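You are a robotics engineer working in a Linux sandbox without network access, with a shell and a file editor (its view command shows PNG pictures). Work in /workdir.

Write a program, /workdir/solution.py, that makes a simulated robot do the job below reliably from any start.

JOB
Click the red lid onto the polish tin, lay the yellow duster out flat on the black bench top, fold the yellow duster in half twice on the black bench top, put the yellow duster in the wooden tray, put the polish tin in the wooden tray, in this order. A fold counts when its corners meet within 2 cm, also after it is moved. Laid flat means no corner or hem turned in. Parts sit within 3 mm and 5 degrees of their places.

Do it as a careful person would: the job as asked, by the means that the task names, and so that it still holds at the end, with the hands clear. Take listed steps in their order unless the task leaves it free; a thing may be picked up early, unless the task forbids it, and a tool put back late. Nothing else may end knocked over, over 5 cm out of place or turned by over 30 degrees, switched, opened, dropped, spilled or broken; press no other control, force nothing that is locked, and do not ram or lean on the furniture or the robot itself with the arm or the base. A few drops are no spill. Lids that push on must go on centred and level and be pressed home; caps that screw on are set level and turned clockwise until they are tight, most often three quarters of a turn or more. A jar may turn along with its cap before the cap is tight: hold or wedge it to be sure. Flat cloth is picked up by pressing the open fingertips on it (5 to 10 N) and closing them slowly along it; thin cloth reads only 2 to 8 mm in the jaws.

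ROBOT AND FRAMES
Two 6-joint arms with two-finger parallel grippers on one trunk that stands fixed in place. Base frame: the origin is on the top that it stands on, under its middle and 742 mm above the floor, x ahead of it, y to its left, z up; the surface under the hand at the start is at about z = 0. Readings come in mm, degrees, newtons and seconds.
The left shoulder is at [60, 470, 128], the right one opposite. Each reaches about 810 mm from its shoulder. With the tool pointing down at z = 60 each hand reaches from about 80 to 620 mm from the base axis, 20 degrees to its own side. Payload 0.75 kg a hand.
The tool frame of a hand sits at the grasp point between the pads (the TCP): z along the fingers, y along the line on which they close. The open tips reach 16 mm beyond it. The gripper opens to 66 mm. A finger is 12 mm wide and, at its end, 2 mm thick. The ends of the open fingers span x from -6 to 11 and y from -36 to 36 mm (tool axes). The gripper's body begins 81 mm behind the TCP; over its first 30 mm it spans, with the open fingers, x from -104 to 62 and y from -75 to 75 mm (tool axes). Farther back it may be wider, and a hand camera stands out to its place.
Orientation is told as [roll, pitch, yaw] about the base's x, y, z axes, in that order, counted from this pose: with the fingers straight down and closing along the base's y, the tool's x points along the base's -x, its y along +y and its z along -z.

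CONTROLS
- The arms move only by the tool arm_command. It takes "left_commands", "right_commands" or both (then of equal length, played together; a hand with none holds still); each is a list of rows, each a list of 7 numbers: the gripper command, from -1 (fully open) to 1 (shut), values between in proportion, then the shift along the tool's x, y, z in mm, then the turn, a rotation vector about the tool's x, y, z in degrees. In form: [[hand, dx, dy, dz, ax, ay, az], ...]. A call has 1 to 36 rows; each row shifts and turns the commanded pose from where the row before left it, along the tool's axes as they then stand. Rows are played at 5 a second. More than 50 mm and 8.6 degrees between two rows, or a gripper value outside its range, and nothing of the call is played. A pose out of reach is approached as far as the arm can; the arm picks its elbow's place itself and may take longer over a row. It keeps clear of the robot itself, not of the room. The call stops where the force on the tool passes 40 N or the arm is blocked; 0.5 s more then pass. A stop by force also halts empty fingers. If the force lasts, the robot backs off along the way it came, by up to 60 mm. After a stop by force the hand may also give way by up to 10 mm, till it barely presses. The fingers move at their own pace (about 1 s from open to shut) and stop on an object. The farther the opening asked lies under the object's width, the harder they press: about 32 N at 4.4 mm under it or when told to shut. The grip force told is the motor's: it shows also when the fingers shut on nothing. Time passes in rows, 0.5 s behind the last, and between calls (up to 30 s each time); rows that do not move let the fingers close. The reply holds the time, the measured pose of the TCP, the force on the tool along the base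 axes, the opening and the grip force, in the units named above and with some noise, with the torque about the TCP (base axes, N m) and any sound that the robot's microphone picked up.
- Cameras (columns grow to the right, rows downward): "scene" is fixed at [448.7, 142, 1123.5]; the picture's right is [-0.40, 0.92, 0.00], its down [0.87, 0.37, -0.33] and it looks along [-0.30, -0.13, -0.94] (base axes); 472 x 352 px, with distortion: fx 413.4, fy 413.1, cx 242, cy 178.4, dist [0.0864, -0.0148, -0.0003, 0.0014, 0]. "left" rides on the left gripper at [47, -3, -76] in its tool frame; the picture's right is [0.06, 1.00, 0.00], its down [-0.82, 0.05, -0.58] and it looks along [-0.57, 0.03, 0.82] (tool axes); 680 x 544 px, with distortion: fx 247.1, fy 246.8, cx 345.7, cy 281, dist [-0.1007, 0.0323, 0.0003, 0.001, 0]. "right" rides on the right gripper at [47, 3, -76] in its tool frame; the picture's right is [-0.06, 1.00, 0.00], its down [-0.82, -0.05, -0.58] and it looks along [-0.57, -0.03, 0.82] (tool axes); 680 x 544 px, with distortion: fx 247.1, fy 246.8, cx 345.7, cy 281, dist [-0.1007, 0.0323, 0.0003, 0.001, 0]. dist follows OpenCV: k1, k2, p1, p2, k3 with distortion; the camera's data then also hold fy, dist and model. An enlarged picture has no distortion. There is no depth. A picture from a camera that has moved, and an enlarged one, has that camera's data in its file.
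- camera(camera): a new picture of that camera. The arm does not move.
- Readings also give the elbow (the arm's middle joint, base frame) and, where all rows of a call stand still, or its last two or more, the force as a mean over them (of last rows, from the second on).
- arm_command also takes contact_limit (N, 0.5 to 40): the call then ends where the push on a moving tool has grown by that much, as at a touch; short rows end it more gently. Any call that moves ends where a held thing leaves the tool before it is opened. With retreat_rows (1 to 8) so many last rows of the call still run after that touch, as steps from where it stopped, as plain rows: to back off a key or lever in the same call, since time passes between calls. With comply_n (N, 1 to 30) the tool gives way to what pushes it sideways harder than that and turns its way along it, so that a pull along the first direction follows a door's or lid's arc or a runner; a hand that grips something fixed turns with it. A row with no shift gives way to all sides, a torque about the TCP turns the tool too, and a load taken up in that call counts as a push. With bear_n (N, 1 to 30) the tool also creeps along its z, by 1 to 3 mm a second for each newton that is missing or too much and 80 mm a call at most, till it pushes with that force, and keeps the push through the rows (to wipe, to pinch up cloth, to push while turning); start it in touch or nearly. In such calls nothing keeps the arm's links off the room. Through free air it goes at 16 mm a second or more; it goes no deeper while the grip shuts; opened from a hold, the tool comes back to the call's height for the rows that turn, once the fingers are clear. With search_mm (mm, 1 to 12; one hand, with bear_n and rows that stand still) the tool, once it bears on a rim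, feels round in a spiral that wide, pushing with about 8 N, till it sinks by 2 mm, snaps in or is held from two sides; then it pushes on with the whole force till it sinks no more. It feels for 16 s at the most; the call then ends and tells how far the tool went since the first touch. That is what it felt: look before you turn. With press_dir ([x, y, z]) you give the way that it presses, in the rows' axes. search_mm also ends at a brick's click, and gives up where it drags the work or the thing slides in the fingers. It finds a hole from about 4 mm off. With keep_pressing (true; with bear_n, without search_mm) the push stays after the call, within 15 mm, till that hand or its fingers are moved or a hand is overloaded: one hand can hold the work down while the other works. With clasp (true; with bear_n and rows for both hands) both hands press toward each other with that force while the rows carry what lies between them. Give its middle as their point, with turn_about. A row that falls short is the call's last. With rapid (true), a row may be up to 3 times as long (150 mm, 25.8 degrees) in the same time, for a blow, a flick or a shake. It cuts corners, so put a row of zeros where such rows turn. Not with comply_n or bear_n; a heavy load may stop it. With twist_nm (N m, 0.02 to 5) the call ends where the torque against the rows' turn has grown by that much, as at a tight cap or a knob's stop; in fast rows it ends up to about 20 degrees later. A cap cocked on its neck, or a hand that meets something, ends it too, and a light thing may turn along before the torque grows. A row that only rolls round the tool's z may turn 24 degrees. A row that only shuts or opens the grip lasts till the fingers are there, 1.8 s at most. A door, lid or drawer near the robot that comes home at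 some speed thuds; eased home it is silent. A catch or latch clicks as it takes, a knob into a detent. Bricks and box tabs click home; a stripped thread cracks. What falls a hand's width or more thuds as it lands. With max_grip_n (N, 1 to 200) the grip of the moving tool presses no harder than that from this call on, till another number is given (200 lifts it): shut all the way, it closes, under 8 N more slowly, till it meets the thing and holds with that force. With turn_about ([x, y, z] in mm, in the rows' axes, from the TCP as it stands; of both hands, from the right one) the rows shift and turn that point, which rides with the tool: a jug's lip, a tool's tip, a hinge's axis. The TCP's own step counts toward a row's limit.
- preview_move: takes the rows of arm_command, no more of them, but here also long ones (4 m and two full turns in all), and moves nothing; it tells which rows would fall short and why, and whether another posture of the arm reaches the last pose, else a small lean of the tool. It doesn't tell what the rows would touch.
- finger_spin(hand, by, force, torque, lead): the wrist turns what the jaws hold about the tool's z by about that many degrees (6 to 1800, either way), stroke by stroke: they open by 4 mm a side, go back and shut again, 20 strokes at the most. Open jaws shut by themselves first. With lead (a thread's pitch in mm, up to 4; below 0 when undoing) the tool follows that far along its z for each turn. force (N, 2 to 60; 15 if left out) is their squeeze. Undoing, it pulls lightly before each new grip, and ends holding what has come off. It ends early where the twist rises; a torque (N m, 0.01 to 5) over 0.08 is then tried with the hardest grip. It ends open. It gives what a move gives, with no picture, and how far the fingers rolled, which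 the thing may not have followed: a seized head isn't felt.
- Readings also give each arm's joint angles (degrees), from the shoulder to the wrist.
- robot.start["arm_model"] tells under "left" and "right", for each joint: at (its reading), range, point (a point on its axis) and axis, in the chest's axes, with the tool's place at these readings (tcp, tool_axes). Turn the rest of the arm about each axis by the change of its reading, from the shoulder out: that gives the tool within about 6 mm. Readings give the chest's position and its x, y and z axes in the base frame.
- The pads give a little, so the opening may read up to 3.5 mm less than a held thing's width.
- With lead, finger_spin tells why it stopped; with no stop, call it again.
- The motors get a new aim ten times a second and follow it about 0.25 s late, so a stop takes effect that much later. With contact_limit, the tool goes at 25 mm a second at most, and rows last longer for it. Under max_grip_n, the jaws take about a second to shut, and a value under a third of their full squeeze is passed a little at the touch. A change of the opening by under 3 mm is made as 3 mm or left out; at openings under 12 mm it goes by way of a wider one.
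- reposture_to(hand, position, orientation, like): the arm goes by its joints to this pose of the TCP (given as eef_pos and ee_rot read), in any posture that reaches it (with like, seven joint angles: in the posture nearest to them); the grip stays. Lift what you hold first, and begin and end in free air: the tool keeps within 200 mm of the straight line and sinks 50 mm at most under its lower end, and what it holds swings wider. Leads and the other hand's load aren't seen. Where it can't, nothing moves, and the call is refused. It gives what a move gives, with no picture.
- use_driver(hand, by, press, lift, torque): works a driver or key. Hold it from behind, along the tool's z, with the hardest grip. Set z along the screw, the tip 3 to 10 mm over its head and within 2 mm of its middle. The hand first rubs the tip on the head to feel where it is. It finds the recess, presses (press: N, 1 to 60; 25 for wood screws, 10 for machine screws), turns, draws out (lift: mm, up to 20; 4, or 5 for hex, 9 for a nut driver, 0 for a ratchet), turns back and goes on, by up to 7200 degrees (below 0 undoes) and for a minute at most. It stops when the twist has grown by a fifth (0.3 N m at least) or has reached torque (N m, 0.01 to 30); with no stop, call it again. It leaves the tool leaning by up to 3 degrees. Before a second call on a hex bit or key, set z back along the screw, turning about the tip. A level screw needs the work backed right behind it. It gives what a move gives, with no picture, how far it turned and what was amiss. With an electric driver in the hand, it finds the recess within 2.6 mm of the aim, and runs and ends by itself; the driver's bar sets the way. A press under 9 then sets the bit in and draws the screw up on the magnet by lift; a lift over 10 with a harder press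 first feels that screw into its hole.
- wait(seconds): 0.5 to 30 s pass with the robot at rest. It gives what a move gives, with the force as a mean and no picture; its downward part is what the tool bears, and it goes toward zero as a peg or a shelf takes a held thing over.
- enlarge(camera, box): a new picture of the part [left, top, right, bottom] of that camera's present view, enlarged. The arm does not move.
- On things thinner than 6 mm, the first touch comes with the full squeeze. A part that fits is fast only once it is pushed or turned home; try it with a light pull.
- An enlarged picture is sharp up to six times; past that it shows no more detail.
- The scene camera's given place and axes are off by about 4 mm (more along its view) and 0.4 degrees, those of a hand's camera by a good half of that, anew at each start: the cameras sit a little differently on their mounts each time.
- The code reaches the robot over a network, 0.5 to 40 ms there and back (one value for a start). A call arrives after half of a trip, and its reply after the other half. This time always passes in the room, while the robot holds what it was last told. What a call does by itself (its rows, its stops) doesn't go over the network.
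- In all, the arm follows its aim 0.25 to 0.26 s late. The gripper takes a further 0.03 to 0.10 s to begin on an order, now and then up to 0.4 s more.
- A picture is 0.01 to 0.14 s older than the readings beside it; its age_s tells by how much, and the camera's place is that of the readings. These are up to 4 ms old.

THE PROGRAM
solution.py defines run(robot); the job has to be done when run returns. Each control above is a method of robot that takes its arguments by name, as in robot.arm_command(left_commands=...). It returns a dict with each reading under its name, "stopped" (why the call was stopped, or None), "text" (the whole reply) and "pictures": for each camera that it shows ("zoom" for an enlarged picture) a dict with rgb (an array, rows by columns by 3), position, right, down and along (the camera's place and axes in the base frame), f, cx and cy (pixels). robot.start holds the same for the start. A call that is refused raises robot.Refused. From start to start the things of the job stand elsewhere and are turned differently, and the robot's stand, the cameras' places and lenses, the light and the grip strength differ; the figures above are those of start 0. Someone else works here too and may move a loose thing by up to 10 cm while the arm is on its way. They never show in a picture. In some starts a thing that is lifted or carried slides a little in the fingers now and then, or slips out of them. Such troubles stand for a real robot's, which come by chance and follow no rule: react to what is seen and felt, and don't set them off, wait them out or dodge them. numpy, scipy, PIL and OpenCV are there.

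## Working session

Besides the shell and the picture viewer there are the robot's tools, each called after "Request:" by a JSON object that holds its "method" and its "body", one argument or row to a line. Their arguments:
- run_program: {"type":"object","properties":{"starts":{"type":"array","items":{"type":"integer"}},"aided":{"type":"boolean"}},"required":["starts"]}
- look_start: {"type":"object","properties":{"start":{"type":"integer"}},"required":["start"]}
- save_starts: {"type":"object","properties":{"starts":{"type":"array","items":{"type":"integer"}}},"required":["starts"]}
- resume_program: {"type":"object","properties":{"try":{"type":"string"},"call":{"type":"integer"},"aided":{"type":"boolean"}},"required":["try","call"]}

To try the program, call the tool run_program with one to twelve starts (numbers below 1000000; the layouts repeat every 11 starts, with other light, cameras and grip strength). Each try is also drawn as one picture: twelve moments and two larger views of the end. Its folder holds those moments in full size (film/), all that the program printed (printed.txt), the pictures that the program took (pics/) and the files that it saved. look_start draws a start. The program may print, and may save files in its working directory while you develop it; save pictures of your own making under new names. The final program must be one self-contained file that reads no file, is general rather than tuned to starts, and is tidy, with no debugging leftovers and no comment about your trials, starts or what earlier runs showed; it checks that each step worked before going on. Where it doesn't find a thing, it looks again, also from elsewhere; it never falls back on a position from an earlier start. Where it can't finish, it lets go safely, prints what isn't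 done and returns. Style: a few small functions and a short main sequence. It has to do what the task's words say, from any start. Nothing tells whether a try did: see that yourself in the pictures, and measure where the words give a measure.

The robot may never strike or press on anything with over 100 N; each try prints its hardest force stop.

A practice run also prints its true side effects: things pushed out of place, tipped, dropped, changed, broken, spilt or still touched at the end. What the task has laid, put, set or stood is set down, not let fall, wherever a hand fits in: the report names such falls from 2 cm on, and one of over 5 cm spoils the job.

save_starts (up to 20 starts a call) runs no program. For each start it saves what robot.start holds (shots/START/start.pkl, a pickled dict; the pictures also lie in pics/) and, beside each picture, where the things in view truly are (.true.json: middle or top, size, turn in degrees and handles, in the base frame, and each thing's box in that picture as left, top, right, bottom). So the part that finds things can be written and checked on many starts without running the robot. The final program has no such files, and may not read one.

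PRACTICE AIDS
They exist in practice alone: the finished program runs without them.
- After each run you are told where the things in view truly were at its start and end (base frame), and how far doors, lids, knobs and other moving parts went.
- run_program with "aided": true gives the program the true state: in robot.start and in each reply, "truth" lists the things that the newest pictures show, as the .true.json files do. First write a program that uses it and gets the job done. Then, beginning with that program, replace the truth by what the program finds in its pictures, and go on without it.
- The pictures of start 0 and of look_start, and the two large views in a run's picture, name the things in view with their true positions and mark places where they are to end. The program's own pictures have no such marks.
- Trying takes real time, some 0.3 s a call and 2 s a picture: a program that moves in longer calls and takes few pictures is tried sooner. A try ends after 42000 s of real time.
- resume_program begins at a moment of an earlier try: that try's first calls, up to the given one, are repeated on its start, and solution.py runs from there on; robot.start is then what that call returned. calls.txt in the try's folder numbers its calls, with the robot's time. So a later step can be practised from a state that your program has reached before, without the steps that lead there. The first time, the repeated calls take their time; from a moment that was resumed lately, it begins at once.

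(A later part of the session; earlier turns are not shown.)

```bash
cd /workdir && cat src/i_flatten.py; cat dev/devlib.py; cat build.sh
```

```text
# ---------------------------------------------------------------- laying the duster out

PATIENCE = 1400.0  # after so many seconds the duster is not laid out any more
LEANS = sorted(range(-48, 49, 6), key=abs)
Pull = namedtuple("Pull", "pose way opening")  # shut fingers press in a pose, and open so far while they are drawn along a way


def fetch(rig, points, height):
    """Grab the heap where it is nearest to the free bench and draw it out there. Where the hand has left it."""
    hand, s = rig.near, side(rig.near)
    inner = min(20, 0.2 * np.sqrt(area(points)))
    spots = [spot for spot in Map(points.mean(0), 200, 5).places.reshape(-1, 3) if depth(points, spot) > inner]
    spot = min(spots, key=lambda spot: abs(spot[0] - 230) + 0.3 * abs(spot[1] - 200 * s) + 5 * max(0, 150 - norm(spot + 25 * X)))
    yaw, toward = (0, -140 * s) if spot[0] < 30 else (outward(hand, spot),) * 2
    pose = first(pose for lean in range(24, 60, 4) for pose in [tipped(at(spot, height), aim(yaw, lean, toward))] if reachable(hand, *pose))
    if pose is None:
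        raise Trouble("the duster is out of reach")
    porch = vec(np.clip(spot[0], 80, 400), 230 * s, 220), aim(bearing(-pose[1][:, 0]))
    rig.swing({hand: porch})
    rig.move({hand: [backed(pose, 130)]})
    if undisturbed(rig):
        rig.move({hand: [pose]}, pace=25)
        rig.grip([hand], 0)
    rig.move({hand: [backed(pose, 130), raised(porch, 110)]}, pace=35)
    if rig.opening[hand] == 0 and holds_cloth(rig, hand):
        trail(rig, hand, vec(240, 400 * s, 380), vec(240, 10 * s, 0))
    return vec(240, 10 * s, 0)


def draw_out(rig, points, held, pinch, skip):
    """Hang the duster from a corner, or else from the tip farthest from where it was last held. Where the hand has left it."""
    hand, s = rig.near, side(rig.near)
    found, likeness = kinks(points)
    worth = norm(points[found] - held) * (0.3 + likeness) * (bends(points, 16)[found] > 0)
    poses = (reaching(hand, spot, yaw, (yaw, yaw + 180), range(0, 48, 2))
             for tip in points[found[np.roll(np.argsort(-worth), -skip)]]
             for closing in bearing(points[norm(points - tip) < 45].mean(0) - tip) + vec(0, 45, -45)
             for spot in [pinch_spot(points, tip, closing, pinch.opening, 2)] if spot is not None
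             for yaw in yaws_for(hand, spot, closing)[:1])
    pose = first(poses)
    if pose is None:
        return fetch(rig, points, 6)
    hover(rig, {hand: pose}, pinch.opening)
    if not pinch_up(rig, {hand: pose}, pinch):
        return held
    trail(rig, hand, vec(135, -10 * s, 425), vec(360, 410 * s, 0))
    return vec(360, 410 * s, 0)


def sheet_drape(rig, edge, way, overhang):
    """How the duster is lifted by an edge and laid down along a way.

    Backward its tail is drawn up over the bench's front. Forward the held corners may be let go beyond it, where they hang out.
    """
    outside = unit(np.cross(edge.b - edge.a, Z))
    head, drag = (BACK, 70) if way[0] < 0 else (BACK + SIDE + overhang, 24 + overhang)
    touch = vec(head, (LANE + edge.length / 2) * side(rig.near), 0) - (SIDE + drag) * way
    return Drape((edge.a + edge.b) / 2, outside, wrap(bearing(way) - bearing(outside)), touch, SIDE, drag)


def choices(rig, points, laid, repeats):
    """Each edge with each way of laying it down and their worth, the best first.

    A short edge that was held last is seldom a hem, and a turned-in hem stays in as long as it runs along the way.
    Only a duster that is nearly open keeps enough weight on the bench to hang over its front.
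    """
    found, nearly = [], cover(points) > 0.78
    for edge in flawed_sides(points) if cover(points) > 0.97 else edges(points):
        for way, weight in ((-X, 0.3 if nearly else 1.0), (X, 1.0)):
            drape = sheet_drape(rig, edge, way, OVERHANG * nearly)
            weight *= np.interp(edge.length, (270, 300), (0.35, 0.8)) if drape.facing @ laid > 0.85 else 1
            weight *= 0.75 ** repeats if abs(drape.twist) < 45 else 1
            found += [(edge.worth * weight, edge, drape)] * int(abs(drape.twist) < 125)
    return sorted(found, key=lambda choice: -choice[0])


def awkward(plan):
    """Whether a hand would have to pinch leaning at the back of the bench, where its hold is least sure."""
    point, rot = plan.pinch
    return point[0] < 155 and rot[2, 2] > -0.945


def plan_sheet(rig, points, edge, drape, opening, margin):
    """The plans of both hands, which close along the corners' diagonals where they can; None if that is out of reach."""
    ends = sorted((edge.a, edge.b), key=lambda end: side(rig.near) * (turn(drape.twist * Z) @ end)[1])
    plans = {}
    for hand, end in zip((rig.far, rig.near), ends):
        options = (plan_hand(hand, drape, spot, closing, yaw, opening, 1 + (edge.length - norm(edge.b - edge.a)) / 2)
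                   for slant in (45, 65, 90, -45, 0)
                   for closing in [bearing(drape.facing) + slant * np.sign(np.cross(drape.facing, end - drape.middle)[2])]
                   for spot in [pinch_spot(points, points[norm(points - end).argmin()], closing, opening, margin)] if spot is not None
                   for yaw in yaws_for(hand, spot, closing))
        plan = first(options, awkward)
        if plan is None:
            return None
        plans[hand] = plan._replace(slack=SIDE - 3 - edge.length)
    return plans, drape


def slidable(start, end):
    """Whether a fingertip can be pressed down at one spot and slid to another."""
    return start[0] < FRONT and not any(x < FOOT[0] and abs(y) > FOOT[1] for x, y, _ in np.linspace(start, end, 20))


def first_pull(hand, poses, way, opening, fence):
    return first(Pull((point, rot), way, opening) for point, rot in poses
                 if all(has_room(p, rot, fence) and reachable(hand, p, rot) for p in (point, point + way, point - 60 * rot[:, 2])))


def pull(hand, points, tip, way, fence):
    """The pull in which the shut fingers draw a tip of the outline along a way; None if they cannot."""
    spot = tip + 10 * unit(points[norm(points - tip) < 16].mean(0) - tip)
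    poses = (touching(spot, aim(yaw, lean)) for lean in LEANS for yaw in outward(hand, spot + way) + vec(0, 45, -45, 90, -90))
    return first_pull(hand, poses, way, 0.0, fence) if slidable(spot, spot + way) else None


def stroke(hand, corner, fence):
    """The pull in which one fingertip holds the cloth down while the other, a little raised, sweeps a curled corner outward."""
    spot, roll = corner.place - (WIDEST + 2) * corner.out, turn(ROCK * np.cross(corner.out, Z))
    poses = (touching(spot, roll @ aim(yaw, lean)) for lean in LEANS for yaw in yaws_for(hand, spot, bearing(corner.out)))
    return first_pull(hand, poses, WIDEST / 2 * corner.out, WIDEST, fence) if slidable(spot, corner.place) else None


def corner_pulls(points, done):
    """For each hand, a pull or stroke for its corner that lies farthest short of its place; none if much is turned in."""
    square, found = whole_square(points), {}
    middle = np.mean([corner.place for corner in square], 0)
    if all(norm(corner.place - corner.tip) < (55 if corner.sharp else 33) for corner in square):
        for corner in sorted((corner for corner in square if flaw(corner) > (10 if corner.sharp and done < 2 else 15)), key=flaw):
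            hand = "left" if corner.out[1] > 0 else "right"
            fence, way = (middle, side(hand) * Y), corner.place - corner.tip + 8 * corner.out
            option = pull(hand, points, corner.tip, way, fence) if corner.sharp and done != 2 else stroke(hand, corner, fence)
            found.update({hand: option} if option else {})
    return found


def tail_pulls(rig, points):
    """The pulls on the rear corners that bring the duster back from over the bench's front, and square to it."""
    tips = {hand: points[(points @ (side(hand) * Y - X)).argmax()] for hand in HANDS}
    span, middle, s = tips["left"] - tips["right"], sum(tips.values()) / 2, side(rig.near)
    spread = 3 + (norm(span) - span[1]) / 2
    inward = -s * max(0, s * tips[rig.near][1] + spread + 8 - FOOT[1])
    found = {hand: pull(hand, points, tip, vec(BACK - 10 - tip[0], inward + spread * side(hand), 0), (middle, side(hand) * Y)) for hand, tip in tips.items()}
    if span[1] < 170 or abs(span[0]) > 0.45 * span[1] or not all(found.values()):
        tips = {rig.near: points[points[:, 0].argmin()]}
        found = {hand: pull(hand, points, tip, vec(max(BACK - 10 - tip[0], -110), 0, 0), None) for hand, tip in tips.items()}
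    return found if all(found.values()) and max(tip[0] for tip in tips.values()) > BACK + 6 else {}


def tug(rig, pulls):
    """Press the shut fingers on the duster and draw them along the bench."""
    hover(rig, {hand: pose for hand, (pose, *_) in pulls.items()}, 0.0, 1.5)
    if undisturbed(rig):
        rig.move({hand: [raised(pose, 2)] for hand, (pose, *_) in pulls.items()}, pace=8)
        shares = np.r_[0, 0, 0, np.linspace(0, 1, 4 + int(max(norm(way) for _, way, _ in pulls.values()) / 12)), 1]
        rig.nudge({hand: [(point + share * way, rot, before * opening) for share, before in zip(shares, np.r_[0, shares])]
                   for hand, ((point, rot), way, opening) in pulls.items()}, **pressing(rig, pulls, 4))
    rig.lift(pulls, 60)


def bring_over(rig, points):
    """Pinch the duster where it lies on the tray's side, and draw it out on the free bench."""
    hand, s = rig.far, side(rig.near)
    spots = Map(points.mean(0), 80, 8).places.reshape(-1, 3)
    spot = max(spots, key=lambda spot: depth(points, spot))
    pose = reaching(hand, at(spot, FLOOR), outward(hand, spot))
    if pose is None:
        raise Trouble("the duster is out of reach")
    hover(rig, {hand: raised(pose, 30)}, 56, 6)
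    if undisturbed(rig) and pinch_up(rig, {hand: pose}, Pinch(56, 12)):
        trail(rig, hand, vec(260, -30 * s, 340), vec(260, 170 * s, 0))


def slides(rig, points, done):
    """The pulls along the bench that the duster needs before it is judged, given how many it has had since it was lifted."""
    pulls = tail_pulls(rig, points) if done < 1 + (cover(points) > 0.7) and points[:, 0].max() > FRONT + 7 else {}
    return pulls or (corner_pulls(points, done) if done < 4 and cover(points) > 0.9 else {})


def lay_out(rig, lifts):
    """Hang the duster, which has had so many lifts, from ever better tips and edges till it lies flat. Its outline."""
    held, laid, drawn, misses, repeats, slid = np.zeros(3), np.zeros(3), False, 0, 0, 0
    for number in count(lifts):
        points = survey(rig)
        pulls = slides(rig, points, slid) if number else {}
        slid = (slid + 1) * bool(pulls)
        if pulls:
            tug(rig, pulls)
            continue
        if number and is_flat(points):
            return points
        if rig.reading["time_s"] > PATIENCE:
            raise Trouble("the time for laying the duster out is up")
        if points[:, 1].mean() * side(rig.far) > 60:
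            bring_over(rig, points)
            continue
        if not 60 < points[:, 0].mean() < 400:
            held, laid, drawn = fetch(rig, survey(rig, 20), 15 - 4 * (number % 3)), np.zeros(3), False
            continue
        pinch = Pinch(48 + 3 * (misses % 4), 11 + 2 * (misses % 3), thinnest=EMPTY if misses else 1.65)
        least = 0.03 if drawn or cover(points) > 0.6 else 0.3 if cover(points) > 0.33 else np.inf
        plans = (plan_sheet(rig, points, edge, drape, pinch.opening, 5 + 2 * (misses % 4))
                 for worth, edge, drape in choices(rig, points, laid, repeats)[misses // 3:][:8] if worth > least)
        found = first(plans, lambda option: misses and any(map(awkward, option[0].values())))
        if found is None:
            before, held = held, draw_out(rig, points, held, pinch, misses // 2)
            laid, drawn, misses, repeats = np.zeros(3), held is not before, (misses + 1) * (held is before), 0
        elif lift_and_lay(rig, found[0], pinch):
            laid = turn(found[1].twist * Z) @ found[1].facing
            held, drawn, misses, repeats = found[1].touch + SIDE * laid, False, 0, (repeats + 1) * (abs(found[1].twist) < 45)
        else:
            misses += 1


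import pickle, time, os, json, glob
np.set_printoptions(precision=1, suppress=True, linewidth=200)
T0 = time.time(); N = [0]
def log(*a):
    with open('log.txt', 'a') as f: print(*a, file=f)
def start_no(): return int(os.getcwd().split('start')[-1].split('_')[0])
def run_no(): return int(os.getcwd().split('/')[-1][:3]) if 'runs' in os.getcwd() else 0
def now(rig): return f"t={rig.reading['time_s']:.0f}"
def truth(rig, name):
    return ([x for x in rig.reading.get('truth', []) if x['name'] == name and ('centre' in x or 'bench' in name)] + [None])[0]
def true_corners(rig):
    d = truth(rig, 'yellow duster'); return None if d is None else np.array(d['own_corners'])
def dust(rig, tag=''):
    d = truth(rig, 'yellow duster')
    if d is None: return log('   duster', tag)
    C = np.array(d['own_corners']); D = norm(C[:, None] - C); pairs = min(max(D[0, 1], D[2, 3]), max(D[0, 3], D[1, 2]))
    log('   duster', tag, np.int32(C).tolist(), 'open', d['lies_open'], 'top', d['top_z'], f'pairs {pairs:.0f} all {D.max():.0f} xy {norm(C[:, None, :2] - C[:, :2]).max():.0f}')
def show(rig, tag, hands=HANDS):
    for h in hands:
        p, R = rig.pose(h)
        log(f"   {tag} {now(rig)} {h} tip={fingertips((p, R))} z={np.round(R[:,2],2).tolist()} F={rig.reading[h+'_ft_force']} w={rig.width(h)} q={rig.joints(h)} {rig.reading['stopped'] or ''}")
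def keep(name, pic):
    pickle.dump(pic, open(f'k_{name}.pkl', 'wb')); cv2.imwrite(f'k_{name}.png', pic['rgb'][..., ::-1]); return pic
def hooked(name, owner=None):
    def wrapper(f):
        if owner: old = getattr(owner, name); setattr(owner, name, lambda *a, **k: f(old, *a, **k))
        else: old = globals()[name]; globals()[name] = lambda *a, **k: f(old, *a, **k)
    return wrapper
def told(name):
    @hooked(name)
    def _(old, rig, *a, **k):
        log(f'> {name} {now(rig)}', *[x if not isinstance(x, np.ndarray) or x.size < 4 else '.' for x in a if not isinstance(x, (dict, list, Tray))]); out = old(rig, *a, **k)
        if isinstance(out, (bool, np.bool_)): log(f'< {name} {out}')
        return out
@hooked('look_at', Rig)
def _(old, rig, *a): rig.last = old(rig, *a); return rig.last
@hooked('send', Rig)
def _(old, rig, rows, **k):
    ok = old(rig, rows, **k)
    if not ok: log('   STOP', now(rig), rig.reading['stopped'], {h: (fingertips(rig.pose(h)), rig.reading[h + '_ft_force']) for h in rows})
    return ok
@hooked('survey')
def _(old, rig, *a):
    points = old(rig, *a); N[0] += 1; keep(f'{N[0]:02d}lie', rig.last); q = corners(points)
    if 'truth' in rig.reading: rig.look('scene')
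    dust(rig, f"LIE {N[0]} {now(rig)} cover={cover(points):.3f} sides={sides(q)} frame={sides(frame(points))[:2]}")
    pickle.dump((points, truth(rig, 'yellow duster'), rig.calibration.values), open(f't_{N[0]:02d}lie.pkl', 'wb')); return points
@hooked('pinch_up')
def _(old, rig, poses, pinch, *a):
    out = old(rig, poses, pinch, *a)
    log(f'   pinch {now(rig)} {tuple(pinch)} {out}', *[f"{h} at {fingertips(p)[:2]} closing {bearing(p[1][:, 1]):.0f} lean {np.degrees(np.arccos(-p[1][2, 2])):.0f} w={rig.width(h)}" for h, p in poses.items()]); return out
@hooked('calibrate')
def _(old, rig):
    old(rig); pickle.dump((None, rig.calibration.values), open('cal.pkl', 'wb'))
def begin(robot):
    rig = Rig(robot); rig.near, rig.far = HANDS if start_no() % 11 == 7 else HANDS[::-1]; calibrate(rig); return rig
#!/bin/bash
cd /workdir; cat src/[a-y]_*.py dev/devlib.py "$@" > solution.py; python3 -m py_compile solution.py
```

```bash
cd /workdir && cat /tmp/reach.py; cat dev/fake.py; cat dev/cached.py; cat dev/full.py; cat dev/e31.py
```

```text
import runpy,os,sys
os.makedirs('/tmp/dry_start16',exist_ok=True); os.chdir('/tmp/dry_start16')
S=runpy.run_path('/workdir/solution.py'); G=S['run'].__globals__; globals().update({k:v for k,v in G.items() if not k.startswith('__')})
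G['log']=lambda *a: print(*a)
def rect(c,w,h,a=0):
    Q=[c+turn(a*Z)@vec(i*w/2,j*h/2,0) for i,j in((1,1),(-1,1),(-1,-1),(1,-1))]
    return evened(np.concatenate([np.linspace(Q[k-1],Q[k],120,endpoint=False) for k in range(4)]))
for x,y,a in ((218,224,6),(145,232,7),(203,213,-4),(78,219,5),(213,179,-5),(188,237,17),(73,220,1),(235,-248,-7),(132,213,5),(206,222,14),(189,247,9)):
    rig=type('R',(),dict(near='right' if y>0 else 'left',far='left' if y>0 else 'right')); s=side(rig.near); L=heading(a)
    tray=Tray(vec(x,y,0),L,np.cross(L,Z)*s)
    room=[yc for yc in range(-70,61,5) if min(-room_in(tray,p) for p in rect(vec(349,-yc*s,0),156,156)[::4])>20]
    print(x,y,a,'max yc',max(room))
    for yc in sorted({min(max(room),v) for v in (-30,0,30)}):
        print('    ',yc,end=' '); p=plan_edge(rig,rect(vec(349,-yc*s,0),156,156),tray)
        if not p: print('none')
"""dry run: an ideal arm without physics, to catch coding errors and poses out of reach"""
import pickle, sys, os, runpy, numpy as np, json, glob
os.makedirs('/tmp/dry_start%s'%sys.argv[1],exist_ok=True); os.chdir('/tmp/dry_start%s'%sys.argv[1]); open('log.txt','w')
S=runpy.run_path('/workdir/solution.py'); G=S['run'].__globals__; globals().update({k:v for k,v in G.items() if not k.startswith('__')})
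class Fake:
    class Refused(Exception): pass
    def __init__(s,n):
        s.start=pickle.load(open(f'/workdir/shots/{n}/start.pkl','rb')); s.T=json.load(open(f'/workdir/shots/{n}/pics/000_scene.true.json'))['things']
        s.r=dict(s.start); s.r.update(text='heard: snap',stopped=None); s.P={h:(vec(*s.r[h+'_eef_pos']),Rotation.from_euler('xyz',s.r[h+'_ee_rot'],degrees=True).as_matrix()@FINGERS_DOWN) for h in HANDS}; s.q={h:inverse(h,*s.P[h]) for h in HANDS}; s.n=0; s.thick=55
    def arm_command(s,rapid=False,**k):
        s.n+=1; json.dumps(k)
        for h in HANDS:
            rows=k.get(h+'_commands')
            if not rows: continue
            assert len(rows)<=36; p,R=s.P[h]; assert not (rapid and 'bear_n' in k)
            for r in rows:
                assert norm(vec(*r[1:4]))<=(150 if rapid else 50) and norm(vec(*r[4:]))<=(25.8 if rapid else 8.6),r
                p=p+R@r[1:4]; R=R@turn(r[4:]); q=inverse(h,p,R,s.q[h][3])
                if np.any(q<vec(-174,-104,16,-174,-104,-174)) or np.any(q>vec(172,70,170,172,125,172)) or np.abs(q-s.q[h]).max()>35: print('call',s.n,'t',round(s.r['time_s'],1),h,'LIMIT',p,q,s.q[h])
                if not has_room(p,R): print('t',round(s.r['time_s'],1),h,'TRUNK',p)
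                s.q[h]=q
            s.P[h]=p,R; n=len(rows); m=-1 if h=='left' else 1
            s.r.update({h+'_eef_pos':p.tolist(),h+'_ee_rot':Rotation.from_matrix(R@FINGERS_DOWN).as_euler('xyz',degrees=True).tolist(),h+'_joint angles':[m*q[0],q[1],0,q[2],m*q[3],q[4],m*q[5]],h+'_gripper_width':max(s.thick,33*(1-rows[-1][0]))})
        s.r['time_s']+=n*0.2+0.5; return dict(s.r)
    def camera(s,camera): return dict(s.r)
    def wait(s,seconds): s.r['time_s']+=seconds; return dict(s.r)
    def enlarge(s,camera,box): return {'pictures':{'zoom':s.start['pictures'][camera]}}
f=Fake(int(sys.argv[1])); where={t['name']:vec(*t.get('centre',t.get('top',[0,0,0]))) for t in f.T}; s=1 if int(sys.argv[1])%11==7 else -1
G['calibrate']=lambda rig:None; Rig.PLAY=np.zeros(6)
G['undisturbed']=lambda *a:True
G['find_round']=lambda pic,thing,*a,**k:(at(where.get('polish tin lid' if thing.name=='red lid' else 'polish tin',vec(300,300*s,0)),thing.top),thing.radius)
G['lid_in_hand']=lambda rig,hand,pic,held:held
old_down=G['set_down']
def set_down(rig,hand,spot,h): old_down(rig,hand,spot,h); where['polish tin']=spot
G['set_down']=set_down
old_pack=G['pack_tin']
def rect(c,w,h,a=0):
    Q=[c+turn(a*Z)@vec(i*w/2,j*h/2,0) for i,j in((1,1),(-1,1),(-1,-1),(1,-1))]
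    return evened(np.concatenate([np.linspace(Q[k-1],Q[k],120,endpoint=False) for k in range(4)]))
heap=rect(at(where['yellow duster'],0),110,200); tray=G['locate_tray'](type('R',(Rig,),{'near':'left' if s>0 else 'right'})(Fake(int(sys.argv[1]))))
seq=[heap,heap,rect(vec(240,170*s,0),90,280,10),rect(vec(240,170*s,0),230,290,20),rect(vec(235,170*s,0),310,310,3),rect(vec(233,92*s,0),312,155,2),rect(vec(252,70*s,0),157,157,-2)]
seq+=[rect(tray.middle+35*tray.length,157,157,bearing(tray.length))]+[rect(tray.middle+78*tray.length-37*tray.across,150,150,bearing(tray.length))]*7
def survey(rig,z=3):
    park(rig,rest=2); f.thick=3 if len(seq)>7 else 55; log('survey',now(rig),len(seq)); return seq.pop(0)
G['survey']=survey
if len(sys.argv)>2:
    rng=np.random.default_rng(1)
    seq=[pickle.load(open(x,'rb'))[0] for d in sys.argv[2:] for x in sorted(glob.glob('/workdir/runs/'+d+'/t_*lie.pkl'))]
    def survey(rig,z=3):
        park(rig,rest=2); f.thick=rng.choice([3,3,3,3,3,1.2,6.5]); log('survey',now(rig),len(seq)); G['PATIENCE']=G['CAP']=1e9
        if not seq: raise Trouble('end of replay')
        return seq.pop(0).copy()
    G['survey']=survey
G['run'](f); print('time',round(f.r['time_s']),'calls',f.n,'left',len(seq))
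@hooked('calibrate')
def _(old, rig):
    f = [x for x in sorted(glob.glob(f'/workdir/runs/*_start{start_no()}/cal.pkl')) if int(x.split('/')[3][:3]) >= 7]
    if f: rig.calibration = Calibration(pickle.load(open(f[-1], 'rb'))[1])
    else: old(rig); pickle.dump((None, rig.calibration.values), open('cal.pkl', 'wb'))
CAP = 1e9
for name in 'put_lid_on press_lid move_tin fetch draw_out fold_once fold_again slide put_in_tray bring_over unfold lay_out'.split(): told(name)
@hooked('survey')
def _(old, rig, *a):
    if not a and rig.reading['time_s'] > CAP: raise Trouble('time is up')
    return old(rig, *a)
@hooked('plan_sheet')
def _(old, rig, points, edge, drape, *a):
    out = old(rig, points, edge, drape, *a)
    if out: log(f"> sheet {'-x' if drape.drag == 70 else '+x' if drape.drag < 50 else '*x'} twist {drape.twist:.0f} length {edge.length:.0f} worth {edge.worth:.2f}")
    return out
@hooked('undisturbed')
def _(old, rig):
    out = old(rig)
    if not out: log('   DISTURBED', now(rig))
    return out
@hooked('locate_tray')
def _(old, rig):
    t = old(rig); log('   tray', t.middle, round(bearing(t.length)), (truth(rig, 'wooden tray') or {}).get('centre')); return t
@hooked('find_tin')
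def _(old, rig):
    t = old(rig); log('   tin', now(rig), t, (truth(rig, 'polish tin lid') or {}).get('centre')); return t
@hooked('follow')
def _(old, rig, paths, pace, rest=0):
    old(rig, paths, pace, rest)
    if rest and norm(np.subtract(*[p[-1][0] for p in paths.values()])) < 400: keep(f'{N[0]:02d}hang', rig.look(rig.near)); dust(rig, f'hang w={[rig.width(h) for h in HANDS]}')
@hooked('press_and_shut')
def _(old, rig, draws, pinch):
    old(rig, draws, pinch)
    if pinch.layers[0]: log('   shut', now(rig), pinch.opening, {h: rig.width(h) for h in draws})
@hooked('nudge', Rig)
def _(old, rig, paths, **k):
    old(rig, paths, **k)
    if k == {'bear_n': 5}: log('   slid, off by', *[rig.pose(h)[0] - p[-1][0] for h, p in paths.items()])
@hooked('tug')
def _(old, rig, pulls):
    log(f'> tug {now(rig)}', *[f"{h} {'stroke' if o else 'pull'} at {fingertips(p)[:2]} way {w[:2]} lean {np.degrees(np.arccos(-p[1][2, 2])):.0f};" for h, (p, w, o) in pulls.items()]); old(rig, pulls)
@hooked('survey')
def _(old, rig, *a):
    points = old(rig, *a)
    if cover(points) > 0.88: log('   flaws', [(int(c.place[0]), int(c.place[1]), round(c.short), bool(c.sharp)) for c in whole_square(points)])
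    return points
@hooked('tauten')
def _(old, rig, hand, plan):
    a = {h: fingertips(rig.pose(h)) for h in HANDS}; w = [rig.width(h) for h in HANDS]; F = [rig.reading[h + '_ft_force'] for h in HANDS]; t = rig.reading['time_s']
    out = old(rig, hand, plan)
    log(f"   tauten {now(rig)} took {rig.reading['time_s'] - t:.1f} slack {plan.slack:.0f} apart {norm(a['left'] - a['right']):.0f} moved", *[fingertips(rig.pose(h)) - a[h] for h in (rig.near, rig.far)],
        'w', w, [rig.width(h) for h in HANDS], 'F', F, [rig.reading[h + '_ft_force'] for h in HANDS], 'replanned', out is not plan)
    if 'truth' in rig.reading: keep(f'{N[0]:02d}taut', rig.look(rig.far)); dust(rig, 'taut')
    return out
CAP = 1040
S = dict(t0=0, t=0, cycle=0, scoops=0, tag=None)
SCOOPS = [(16, 9), (26, 9), (20, 16)]
def snap(rig, tag, cameras=()):
    for c in cameras: keep(f'{N[0]:02d}{tag}_{c}', rig.look(c))
    if cameras: keep(f'{N[0]:02d}{tag}_zoom', rig.look_at(vec(235, 90 * side(rig.near), 0), 200))
    rig.look('scene'); dust(rig, f"{S['tag']} {tag} {now(rig)} tips {[np.round(fingertips(rig.pose(h)), 1).tolist() for h in HANDS]} w={[rig.width(h) for h in HANDS]}")
@hooked('slide_fingers')
def _(old, rig, draws, before, after, press):
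    if S['tag'] and before: snap(rig, 'rocked')
    old(rig, draws, before, after, press)
    if S['tag']: snap(rig, 'slid' if before else 'putback')
@hooked('shut_higher')
def _(old, rig, hands, gap):
    old(rig, hands, gap); snap(rig, 'higher')
@hooked('pinch_up')
def _(old, rig, *a):
    out = old(rig, *a)
    if S['tag'] and out: snap(rig, 'lifted', HANDS)
    return out
def tagged(name):
    @hooked(name)
    def _(old, rig, *a):
        S['tag'] = name; out = old(rig, *a); S['tag'] = None; return out
tagged('fold_once'); tagged('fold_again')
@hooked('follow')
def _(old, rig, paths, pace, rest=0):
    old(rig, paths, pace, rest)
    if S['tag'] and rest: keep(f'{N[0]:02d}hangfar', rig.look(rig.far))
    if S['tag'] and not rest: snap(rig, 'down')
@hooked('tauten')
def _(old, rig, hand, plan):
    if len(glob.glob('/workdir/runs/%03d_start*/lost*' % run_no())) >= 5 or start_no() in (203, 108): return plan
    out = old(rig, hand, plan)
    if not all(holds_cloth(rig, h) for h in HANDS): open(f'lost{N[0]}', 'w').close()
    return out
@hooked('stroke')
def _(old, *a):
    global ROCK
    ROCK = 3.0 if (N[0] + start_no()) % 3 else 0.5; out = old(*a); log('   roll', ROCK, out is not None); ROCK = 3.0
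    return out
@hooked('survey')
def _(old, rig, *a):
    S['t'] = rig.reading['time_s']; return old(rig, *a)
@hooked('is_flat')
def _(old, points, slack=0):
    strict = old(points, slack)
    if cover(points) > 0.95: log('   flat?', strict)
    return strict or old(points, 12 * (S['t'] - S['t0'] > (230 if S['cycle'] else 380)))
def fold_twice(rig, points):
    for step, before, after in ((fold_once, is_flat, is_strip), (fold_again, is_strip, is_packet)):
        for wider in (0, 4, 8, 2):
            step(rig, points, wider)
            points = survey(rig, 6)
            if not before(points, 12):
                break
        log('   accepted', after(points))
        if not after(points, 12): return None
    return points
def put_in_tray(rig, points):
    for attempt in range(3):
        tray, middle, crease = locate_tray(rig), frame(points).mean(0), side_toward(points, -X)
        if room_in(tray, middle) > 0 or not is_packet(points, 25): break
        if plans := plan_carry(rig, points, crease, berths_in(rig, tray), 4 * (attempt % 3)):
            gap, force = SCOOPS[(S['scoops'] + start_no()) % 3]; S['scoops'] += 1; S['tag'] = 'scoop'; log('> scoop', now(rig), gap, force)
            lift_and_lay(rig, plans, SCOOP._replace(gap=gap, force=force), middle); S['tag'] = None
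        else:
            slide(rig, rig.near, middle, vec(250, 70 * side(rig.near), 0))
        points = survey(rig, 10); log('   packet?', is_packet(points, 3), 'room', round(room_in(tray, points)))
    return False
@hooked('unfold')
def _(old, rig):
    S['t0'] = rig.reading['time_s']; S['cycle'] += 1; return old(rig)
```

```bash
cd /workdir && cat src/d_setup.py src/e_find.py src/f_tin.py; sed -n 215,300p runs/054_start210/calls.txt | cut -c1-150
```

```text
# ---------------------------------------------------------------- getting ready

def side(hand):
    return 1 if hand == "left" else -1


def parked(hand):
    return vec(280, 490 * side(hand), 220), aim(0), WIDEST


def rise(rig, height=130.0):
    """Bring hands that are low straight up."""
    low = {hand: [(at(point, height), rot)] for hand in HANDS for point, rot in [rig.pose(hand)] if point[2] < height - 30}
    for hand, [(point, rot)] in low.items():
        if not reachable(hand, point, rot):
            low[hand] = [(point - 50 * heading(outward(hand, point)), rot)]
    if low:
        rig.move(low)


def park(rig, rest=0):
    rise(rig)
    away = {hand: parked(hand) for hand in HANDS if norm(rig.pose(hand)[0] - parked(hand)[0]) > 20 or rig.opening[hand] < WIDEST}
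    if away:
        rig.swing(away, rest=rest)


def tour(rig):
    """Pictures of the free part of the bench, from many postures and with all cameras."""
    s = side(rig.near)
    stops = {rig.near: [(300, 320, 230, 0, 0, 0), (260, 220, 150, -70, 0, 0), (290, 80, 150, -60, 0, 0), (260, 60, 280, 0, 25, 0),
                        (210, 130, 160, 0, 45, 0), (230, 170, 170, 30, 35, 70), (240, 200, 150, 70, 0, 0), (280, 260, 200, 20, -20, 20)],
             rig.far: [(270, -60, 250, 0, 10, 0), (260, 0, 150, -60, 0, 0), (250, 20, 170, -20, 35, -50), (250, 130, 150, 0, 40, 0),
                       (250, 60, 280, 20, 35, 0), (250, 20, 150, 60, 10, 0), (290, -20, 190, 30, 30, 50)]}
    pictures = [rig.look_at(vec(x, y * s, 0), 130) for x, y in ((250, 30), (250, 250), (120, 150))]
    for hand in stops:
        for x, y, z, yaw, tilt, toward in stops[hand]:
            point = vec(x, y * s, z)
            rig.swing({hand: (point, aim(outward(hand, point) - s * yaw, tilt, outward(hand, point) - s * toward))}, rest=2)
            pictures.append(rig.look(hand))
        rig.swing({hand: parked(hand)})
    return pictures


def calibrate(rig):
    pictures = []
    for _ in range(2):
        pictures += tour(rig)
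        rig.calibration, shared = fit_calibration(pictures, vec(220, 130 * side(rig.near)))
        if min(shared.values()) > 100:
            return
    raise Trouble("the cameras do not agree on where the bench is")


def get_ready(rig):
    """The duster is worked on beside the tray: the hand on that side is the near one, the hand on the tray's side the far one."""
    park(rig, rest=2)
    tray, _ = search(rig, find_tray, "tray")
    rig.near, rig.far = HANDS if tray[1] < 0 else HANDS[::-1]
    park(rig)
    calibrate(rig)


# ---------------------------------------------------------------- finding things

def coloured(picture, hues, saturations, darkest):
    """Mask of a colour, ending where the colour has faded by half."""
    hue, saturation, value = cv2.split(cv2.cvtColor(blur(picture["rgb"], 0.8) / 255, cv2.COLOR_RGB2HSV))
    mask = (hues[0] < wrap(hue)) & (wrap(hue) < hues[1]) & (saturations[0] < saturation) & (saturation <= saturations[1]) & (value > darkest)
    strength = saturation * value * mask
    inner = cv2.erode(np.uint8(mask), disc(2)) > 0
    return inner | (strength > 0.5 * cv2.dilate(strength, disc(2)))


RED, WAX, YELLOW, WOOD = ((-18, 10), (0.3, 1), 0.1), ((20, 56), (0.33, 1), 0.16), ((26, 60), (0.56, 1), 0.16), ((22, 52), (0.2, 0.62), 0.42)
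Round = namedtuple("Round", "name colour radius low top")  # the coloured part, a disc from height `low` to `top`
LID, TIN = Round("red lid", RED, 28.3, 1, 12.5), Round("polish tin", WAX, 23.3, 34, 35)
CLOSED_TIN = Round("closed tin", RED, 28.3, 27, 38.5)
LOOSE_LID = Round("lid on the tin", RED, 28.3, 33, 44)
HELD_LID_RADIUS = 27.9
TRAY = vec(320, 240)


def fit_round(picture, pixels, thing):
    """Middle and radius of the upright disc with this outline, and the share of the outline that fits it."""
    upper, lower = (on_level(picture, pixels, z)[:, :2] for z in (thing.top, thing.low))
    grain = norm(at(upper.mean(0), thing.top) - picture["position"]) / picture["f"]

    def misfit(circle):
        share = np.clip(((circle[:2] - upper) * (lower - upper)).sum(1) / (norm(lower - upper) ** 2 + 1e-9), 0, 1)
        return norm(upper + share[:, None] * (lower - upper) - circle[:2]) - circle[2] + grain / 2

    fit = least_squares(misfit, [*upper.mean(0), thing.radius], loss="cauchy", f_scale=grain)
    return at(fit.x, thing.top), fit.x[2], np.mean(np.abs(fit.fun) < 0.5 + grain)


def find_round(picture, thing, slack=0.18, least=0.7):
    """The middle of the thing's top and its radius, if the picture shows it whole."""
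    found = []
    for patch in patches(cv2.morphologyEx(np.uint8(coloured(picture, *thing.colour)), cv2.MORPH_OPEN, disc(1)), 50):
        pixels = outline(patch)
        spread = np.ptp(on_level(picture, pixels, thing.top), axis=0)[:2] / (2 * thing.radius)
        if 0.6 < spread.min() and spread.max() < 1.6:
            middle, radius, share = fit_round(picture, pixels, thing)
            around = project(picture, [middle + 2 * thing.radius * heading(angle) for angle in range(0, 360, 15)])
            bright = cv2.remap(picture["rgb"].max(2), np.float32(around)[None], None, cv2.INTER_NEAREST)
            distinct = thing.colour is RED or np.median(bright) < 140
            if abs(radius / thing.radius - 1) < slack and share > least and distinct and -230 < middle[0] < 560:
                found.append((share, middle, radius))
    return max(found, key=lambda entry: entry[0])[1:] if found else None


def find_tray(picture):
    """The middle of the tray and the bearing of its length."""
    grid = Map((200, 0), 600, 4)
    light = coloured(picture, *WOOD) + 0.7 * coloured(picture, *YELLOW)
    wood, dark = grid.draw(picture, np.float32(light.clip(0, 1)), np.float32(picture["rgb"].max(2) < 110), z=20)
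    offsets = np.abs(np.stack([Map((0, 0), 242, 4).places @ turn(angle * Z) for angle in range(0, 180, 2)])[..., :2]) - TRAY / 2
    best = 0.55, None
    for angle, beyond in zip(range(0, 180, 2), offsets.max(-1)):
        inside, around = np.float32(beyond < 0), np.float32((beyond > 6) & (beyond < 30))
        score = cv2.filter2D(wood, -1, inside / inside.sum()) * np.sqrt(np.abs(cv2.filter2D(dark, -1, around / around.sum())))
        if score.max() > best[0]:
            best = score.max(), (grid.place(np.unravel_index(score.argmax(), score.shape)[::-1]) + vec(2, 2, 0), angle)
    return best[1]


def yellow(picture):
    """Mask of the duster's colour, without the duller and redder shade of wood."""
    mask = coloured(picture, *YELLOW)
    hue, saturation, _ = cv2.split(cv2.cvtColor(blur(picture["rgb"], 0.8) / 255, cv2.COLOR_RGB2HSV))
    return mask & (hue * saturation > 0.67 * np.percentile(np.append((hue * saturation)[mask], 0), 70))


def find_duster(picture, z=3.0):
    """The outline of the duster, as points on the level z."""
    for patch in patches(cv2.morphologyEx(np.uint8(yellow(picture)), cv2.MORPH_OPEN, disc(1)), 100)[:3]:
        points = on_level(picture, outline(patch), z)
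        if 3500 < area(points) < 130000 and -260 < points[:, 0].mean() < 580:
            return points
    return None


def area(points):
    return cv2.contourArea(np.float32(points[:, :2]))


def depth(points, spot):
    """How far a spot lies inside an outline."""
    return cv2.pointPolygonTest(np.float32(points[:, :2]), (float(spot[0]), float(spot[1])), True)


def search(rig, finder, what):
    """What the finder makes of the first picture that shows it: from the scene camera, then from the hands, moved about."""
    for x, y, yaw in ((None,) * 3, (250, 170, 0), (130, 560, 0), (330, 330, 90), (120, 200, -90)):
        if x is not None:
            rise(rig)
            points = {hand: vec(x, y * side(hand), 260) for hand in HANDS}
            rig.swing({hand: (point, aim(outward(hand, point) + yaw * side(hand))) for hand, point in points.items()}, rest=3)
        for camera in ("scene", *HANDS):
            found = finder(rig.look(camera))
            if found is not None:
                return found
    raise Trouble(f"the {what} is nowhere to be seen")


# ---------------------------------------------------------------- the tin

def facing(hand, point):
    return aim(outward(hand, point))


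def sight(rig, hand, thing, place=None):
    """Hover over a round thing till the hand's camera has it right below. The middle of its top."""
    for _ in range(6):
        if place is None:
            park(rig)
            place = search(rig, lambda picture: find_round(picture, thing), thing.name)[0]
        hover = at(place, thing.top + 60), facing(hand, place), WIDEST
        if norm(rig.pose(hand)[0] - hover[0]) > 90 or norm((rig.pose(hand)[0] - place)[:2]) > 20:
            rise(rig)
            rig.swing({hand: (at(place, 130), *hover[1:])})
        rig.move({hand: [hover]}, pace=25, ease=True, rest=2)
        found = find_round(rig.look(hand), thing, 0.1, 0.6)
        if found and norm(found[0] - place) < 15:
            return found[0]
        place = found and found[0]
    raise Trouble(f"the {thing.name} cannot be made out from above")


def holds_round(rig, hand):
    return 50 < rig.width(hand) < 61


def take(rig, hand, thing, height, place=None):
    """Close the fingers round a thing, their tips at this height. The middle of its top."""
    for _ in range(4):
        place = sight(rig, hand, thing, place)
        above, down = [tipped(at(place, z), facing(hand, place)) for z in (thing.top + 8, height)]
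        rig.move({hand: [above]}, pace=20, ease=True)
        rig.settle({hand: above}, 1.5, 5)
        rig.move({hand: [down]}, pace=8)
        if rig.settle({hand: down}, 2.5, 2):
            rig.grip([hand], 0)
            if holds_round(rig, hand):
                return place
            rig.grip([hand], WIDEST)
    raise Trouble(f"the {thing.name} cannot be grasped")


def carry(rig, hand, goal):
    """Lift what the hand holds to the height of a pose, and take it over there. True if it is still held."""
    point, rot = rig.pose(hand)
    rig.move({hand: [(at(point, goal[0][2]), rot)]}, pace=15)
    if holds_round(rig, hand):
        rig.move({hand: [goal]}, pace=30, rest=2)
    return holds_round(rig, hand)


def set_down(rig, hand, spot, height):
    """Carry what the hand holds with the fingertips at `height`, lower them to a spot and let go."""
    if carry(rig, hand, tipped(at(spot, height), aim(0))):
        rig.move({hand: [tipped(spot, aim(0))]}, pace=8, ease=True)
        rig.grip([hand], WIDEST)


def lid_in_hand(rig, hand, picture, held):
    """The middle of the held lid's top in the tool's axes, starting from a guess."""
    point, rot = rig.pose(hand)
    top = (point + rot @ held)[2]
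    found = find_round(picture, LID._replace(low=top - 11.5, top=top), least=0.5)
    if found is None:
        return held
    return rot.T @ (picture["position"] + (found[0] - picture["position"]) * HELD_LID_RADIUS / found[1] - point)


def seat_lid(rig, hand, tin, held):
    """Lower the held lid onto the tin. True if it went over the neck rather than landing on the rim."""
    rot = facing(hand, tin)
    high, over, entering, down = [(at(tin, top) - rot @ held, rot) for top in (64, 53, 46.5, 41.5)]
    rig.move({hand: [high, over]}, pace=18)
    rig.settle({hand: over}, 0.9, 8)
    rig.move({hand: [entering]}, pace=3)
    rig.move({hand: [down]}, pace=3)
    return holds_round(rig, hand) and rig.pose(hand)[0][2] < down[0][2] + 2.1


def lay_lid_aside(rig, hand, tin):
    """Put the held lid on the bench beside the tin."""
    set_down(rig, hand, at(tin + 110 * unit(at(vec(260, 300 * side(hand), 0) - tin, 0)), 2), 55)


def put_lid_on(rig, hand, miss):
    """Take the lid and set it on the tin; where that fails, try again so far off the middle. True if it sits there."""
    tin = sight(rig, hand, TIN)
    lid = take(rig, hand, LID, 3.0)
    point, rot = rig.pose(hand)
    held = rot.T @ (lid - point) * vec(1, 0, 1)
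    offsets = [0 * miss, miss, -miss]
    carry(rig, hand, tipped(at(tin + 90 * unit(at(lid - tin, 0)), 14), facing(hand, tin)))
    for _ in range(6):
        if not offsets or not carry(rig, hand, tipped(at(tin + 56 * heading(outward(hand, tin)), 62), facing(hand, tin))):
            break
        picture = rig.look(hand)
        found = find_round(picture, TIN)
        expected, tin = tin, (found or search(rig, lambda view: find_round(view, TIN), TIN.name))[0]
        if found and norm(tin - expected) < 8 and seat_lid(rig, hand, tin + offsets.pop(0), lid_in_hand(rig, hand, picture, held)):
            rig.grip([hand], WIDEST)
            return True
    if holds_round(rig, hand):
        lay_lid_aside(rig, hand, tin)
    return False


def clicked(rig):
    return "snap" in rig.heard or "click" in rig.heard


def press_lid(rig, hand):
    """Press on the middle of the lid with the shut fingers, unless it sits askew. True if it clicked."""
    lid = sight(rig, hand, CLOSED_TIN, at(rig.pose(hand)[0], CLOSED_TIN.top))
    over = *tipped(lid + 6 * Z, facing(hand, lid)), 0.0
    rig.move({hand: [(*raised(over, 15), 0.0)]}, pace=10, rest=2)
    rig.settle({hand: over}, 2)
    for force in (5, 14, 22, 30):
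        rig.grip([hand], 0, 5, bear_n=force)
        if clicked(rig) or fingertips(rig.pose(hand))[2] > lid[2] + 5.5:
            break
    rig.lift([hand], 60)
    return clicked(rig)


def close_tin(rig):
    hand, rig.heard = rig.near, ""
    for attempt in range(6):
        if put_lid_on(rig, hand, 1.6 * heading(67 * attempt)):
            if press_lid(rig, hand) or press_lid(rig, hand):
                return
            lay_lid_aside(rig, hand, take(rig, hand, LOOSE_LID, 35.0, at(rig.pose(hand)[0], LOOSE_LID.top)))
    raise Trouble("the lid has not clicked")


def find_tin(rig):
    park(rig)
    return search(rig, lambda picture: find_round(picture, CLOSED_TIN), CLOSED_TIN.name)[0]


def move_tin(rig, hand, place, goal, lift):
    """Stand the closed tin at a goal, lifting it by so much on the way."""
    take(rig, hand, CLOSED_TIN, 16.0, place)
    set_down(rig, hand, goal + 15 * Z, 16 + lift)


def clear_bench(rig):
    """Stand the tin out of the duster's way."""
    for _ in range(5):
        tin = find_tin(rig)
        if tin[1] * side(rig.near) > 490:
            return
        move_tin(rig, rig.near, tin, vec(280, 540 * side(rig.near), 0), 12)
    raise Trouble("the tin is still in the duster's way")
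215 278.5 s arm_command
216 279.3 s arm_command
217 280.0 s arm_command
218 280.1 s camera
219 281.0 s arm_command
220 284.3 s arm_command
221 285.4 s arm_command
222 286.4 s arm_command
223 290.1 s arm_command
224 290.1 s camera
225 290.1 s enlarge
226 290.1 s camera
227 293.3 s arm_command
228 295.0 s arm_command
229 295.8 s arm_command
230 296.6 s arm_command
231 297.3 s arm_command
232 297.3 s camera
233 298.2 s arm_command
234 299.7 s arm_command
235 300.6 s arm_command
236 301.6 s arm_command
237 302.5 s arm_command
238 302.5 s camera
239 309.6 s arm_command
240 309.6 s camera
241 310.8 s arm_command
242 310.8 s camera
243 310.8 s camera
244 310.9 s enlarge
245 310.9 s camera
246 315.6 s arm_command
247 315.6 s camera
248 315.7 s camera
249 319.5 s arm_command
250 319.5 s camera
251 322.4 s arm_command
252 323.3 s arm_command
253 326.8 s arm_command
254 326.8 s camera
255 326.8 s enlarge
256 326.9 s camera
257 329.6 s arm_command
258 331.3 s arm_command
259 332.0 s arm_command
260 333.0 s arm_command
261 333.7 s arm_command
262 333.7 s camera
263 334.4 s arm_command
264 335.9 s arm_command
265 336.9 s arm_command
266 337.8 s arm_command
267 338.7 s arm_command
268 338.7 s camera
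269 345.8 s arm_command
270 345.9 s camera
271 347.6 s arm_command
272 348.7 s arm_command
273 348.7 s camera
274 348.7 s camera
275 348.8 s enlarge
276 348.8 s camera
277 352.7 s arm_command
278 352.8 s camera
279 352.8 s camera
280 356.8 s arm_command
281 356.8 s camera
282 359.1 s arm_command
283 359.8 s arm_command
284 363.1 s arm_command
285 363.1 s camera
286 363.2 s enlarge
287 363.2 s camera
288 363.2 s camera
289 367.0 s arm_command
290 369.1 s arm_command
291 369.8 s arm_command
292 370.5 s arm_command
293 371.3 s arm_command
294 371.3 s camera
295 372.0 s arm_command
296 373.5 s arm_command
297 374.4 s arm_command
298 375.4 s arm_command
299 376.3 s arm_command
300 376.3 s camera
```

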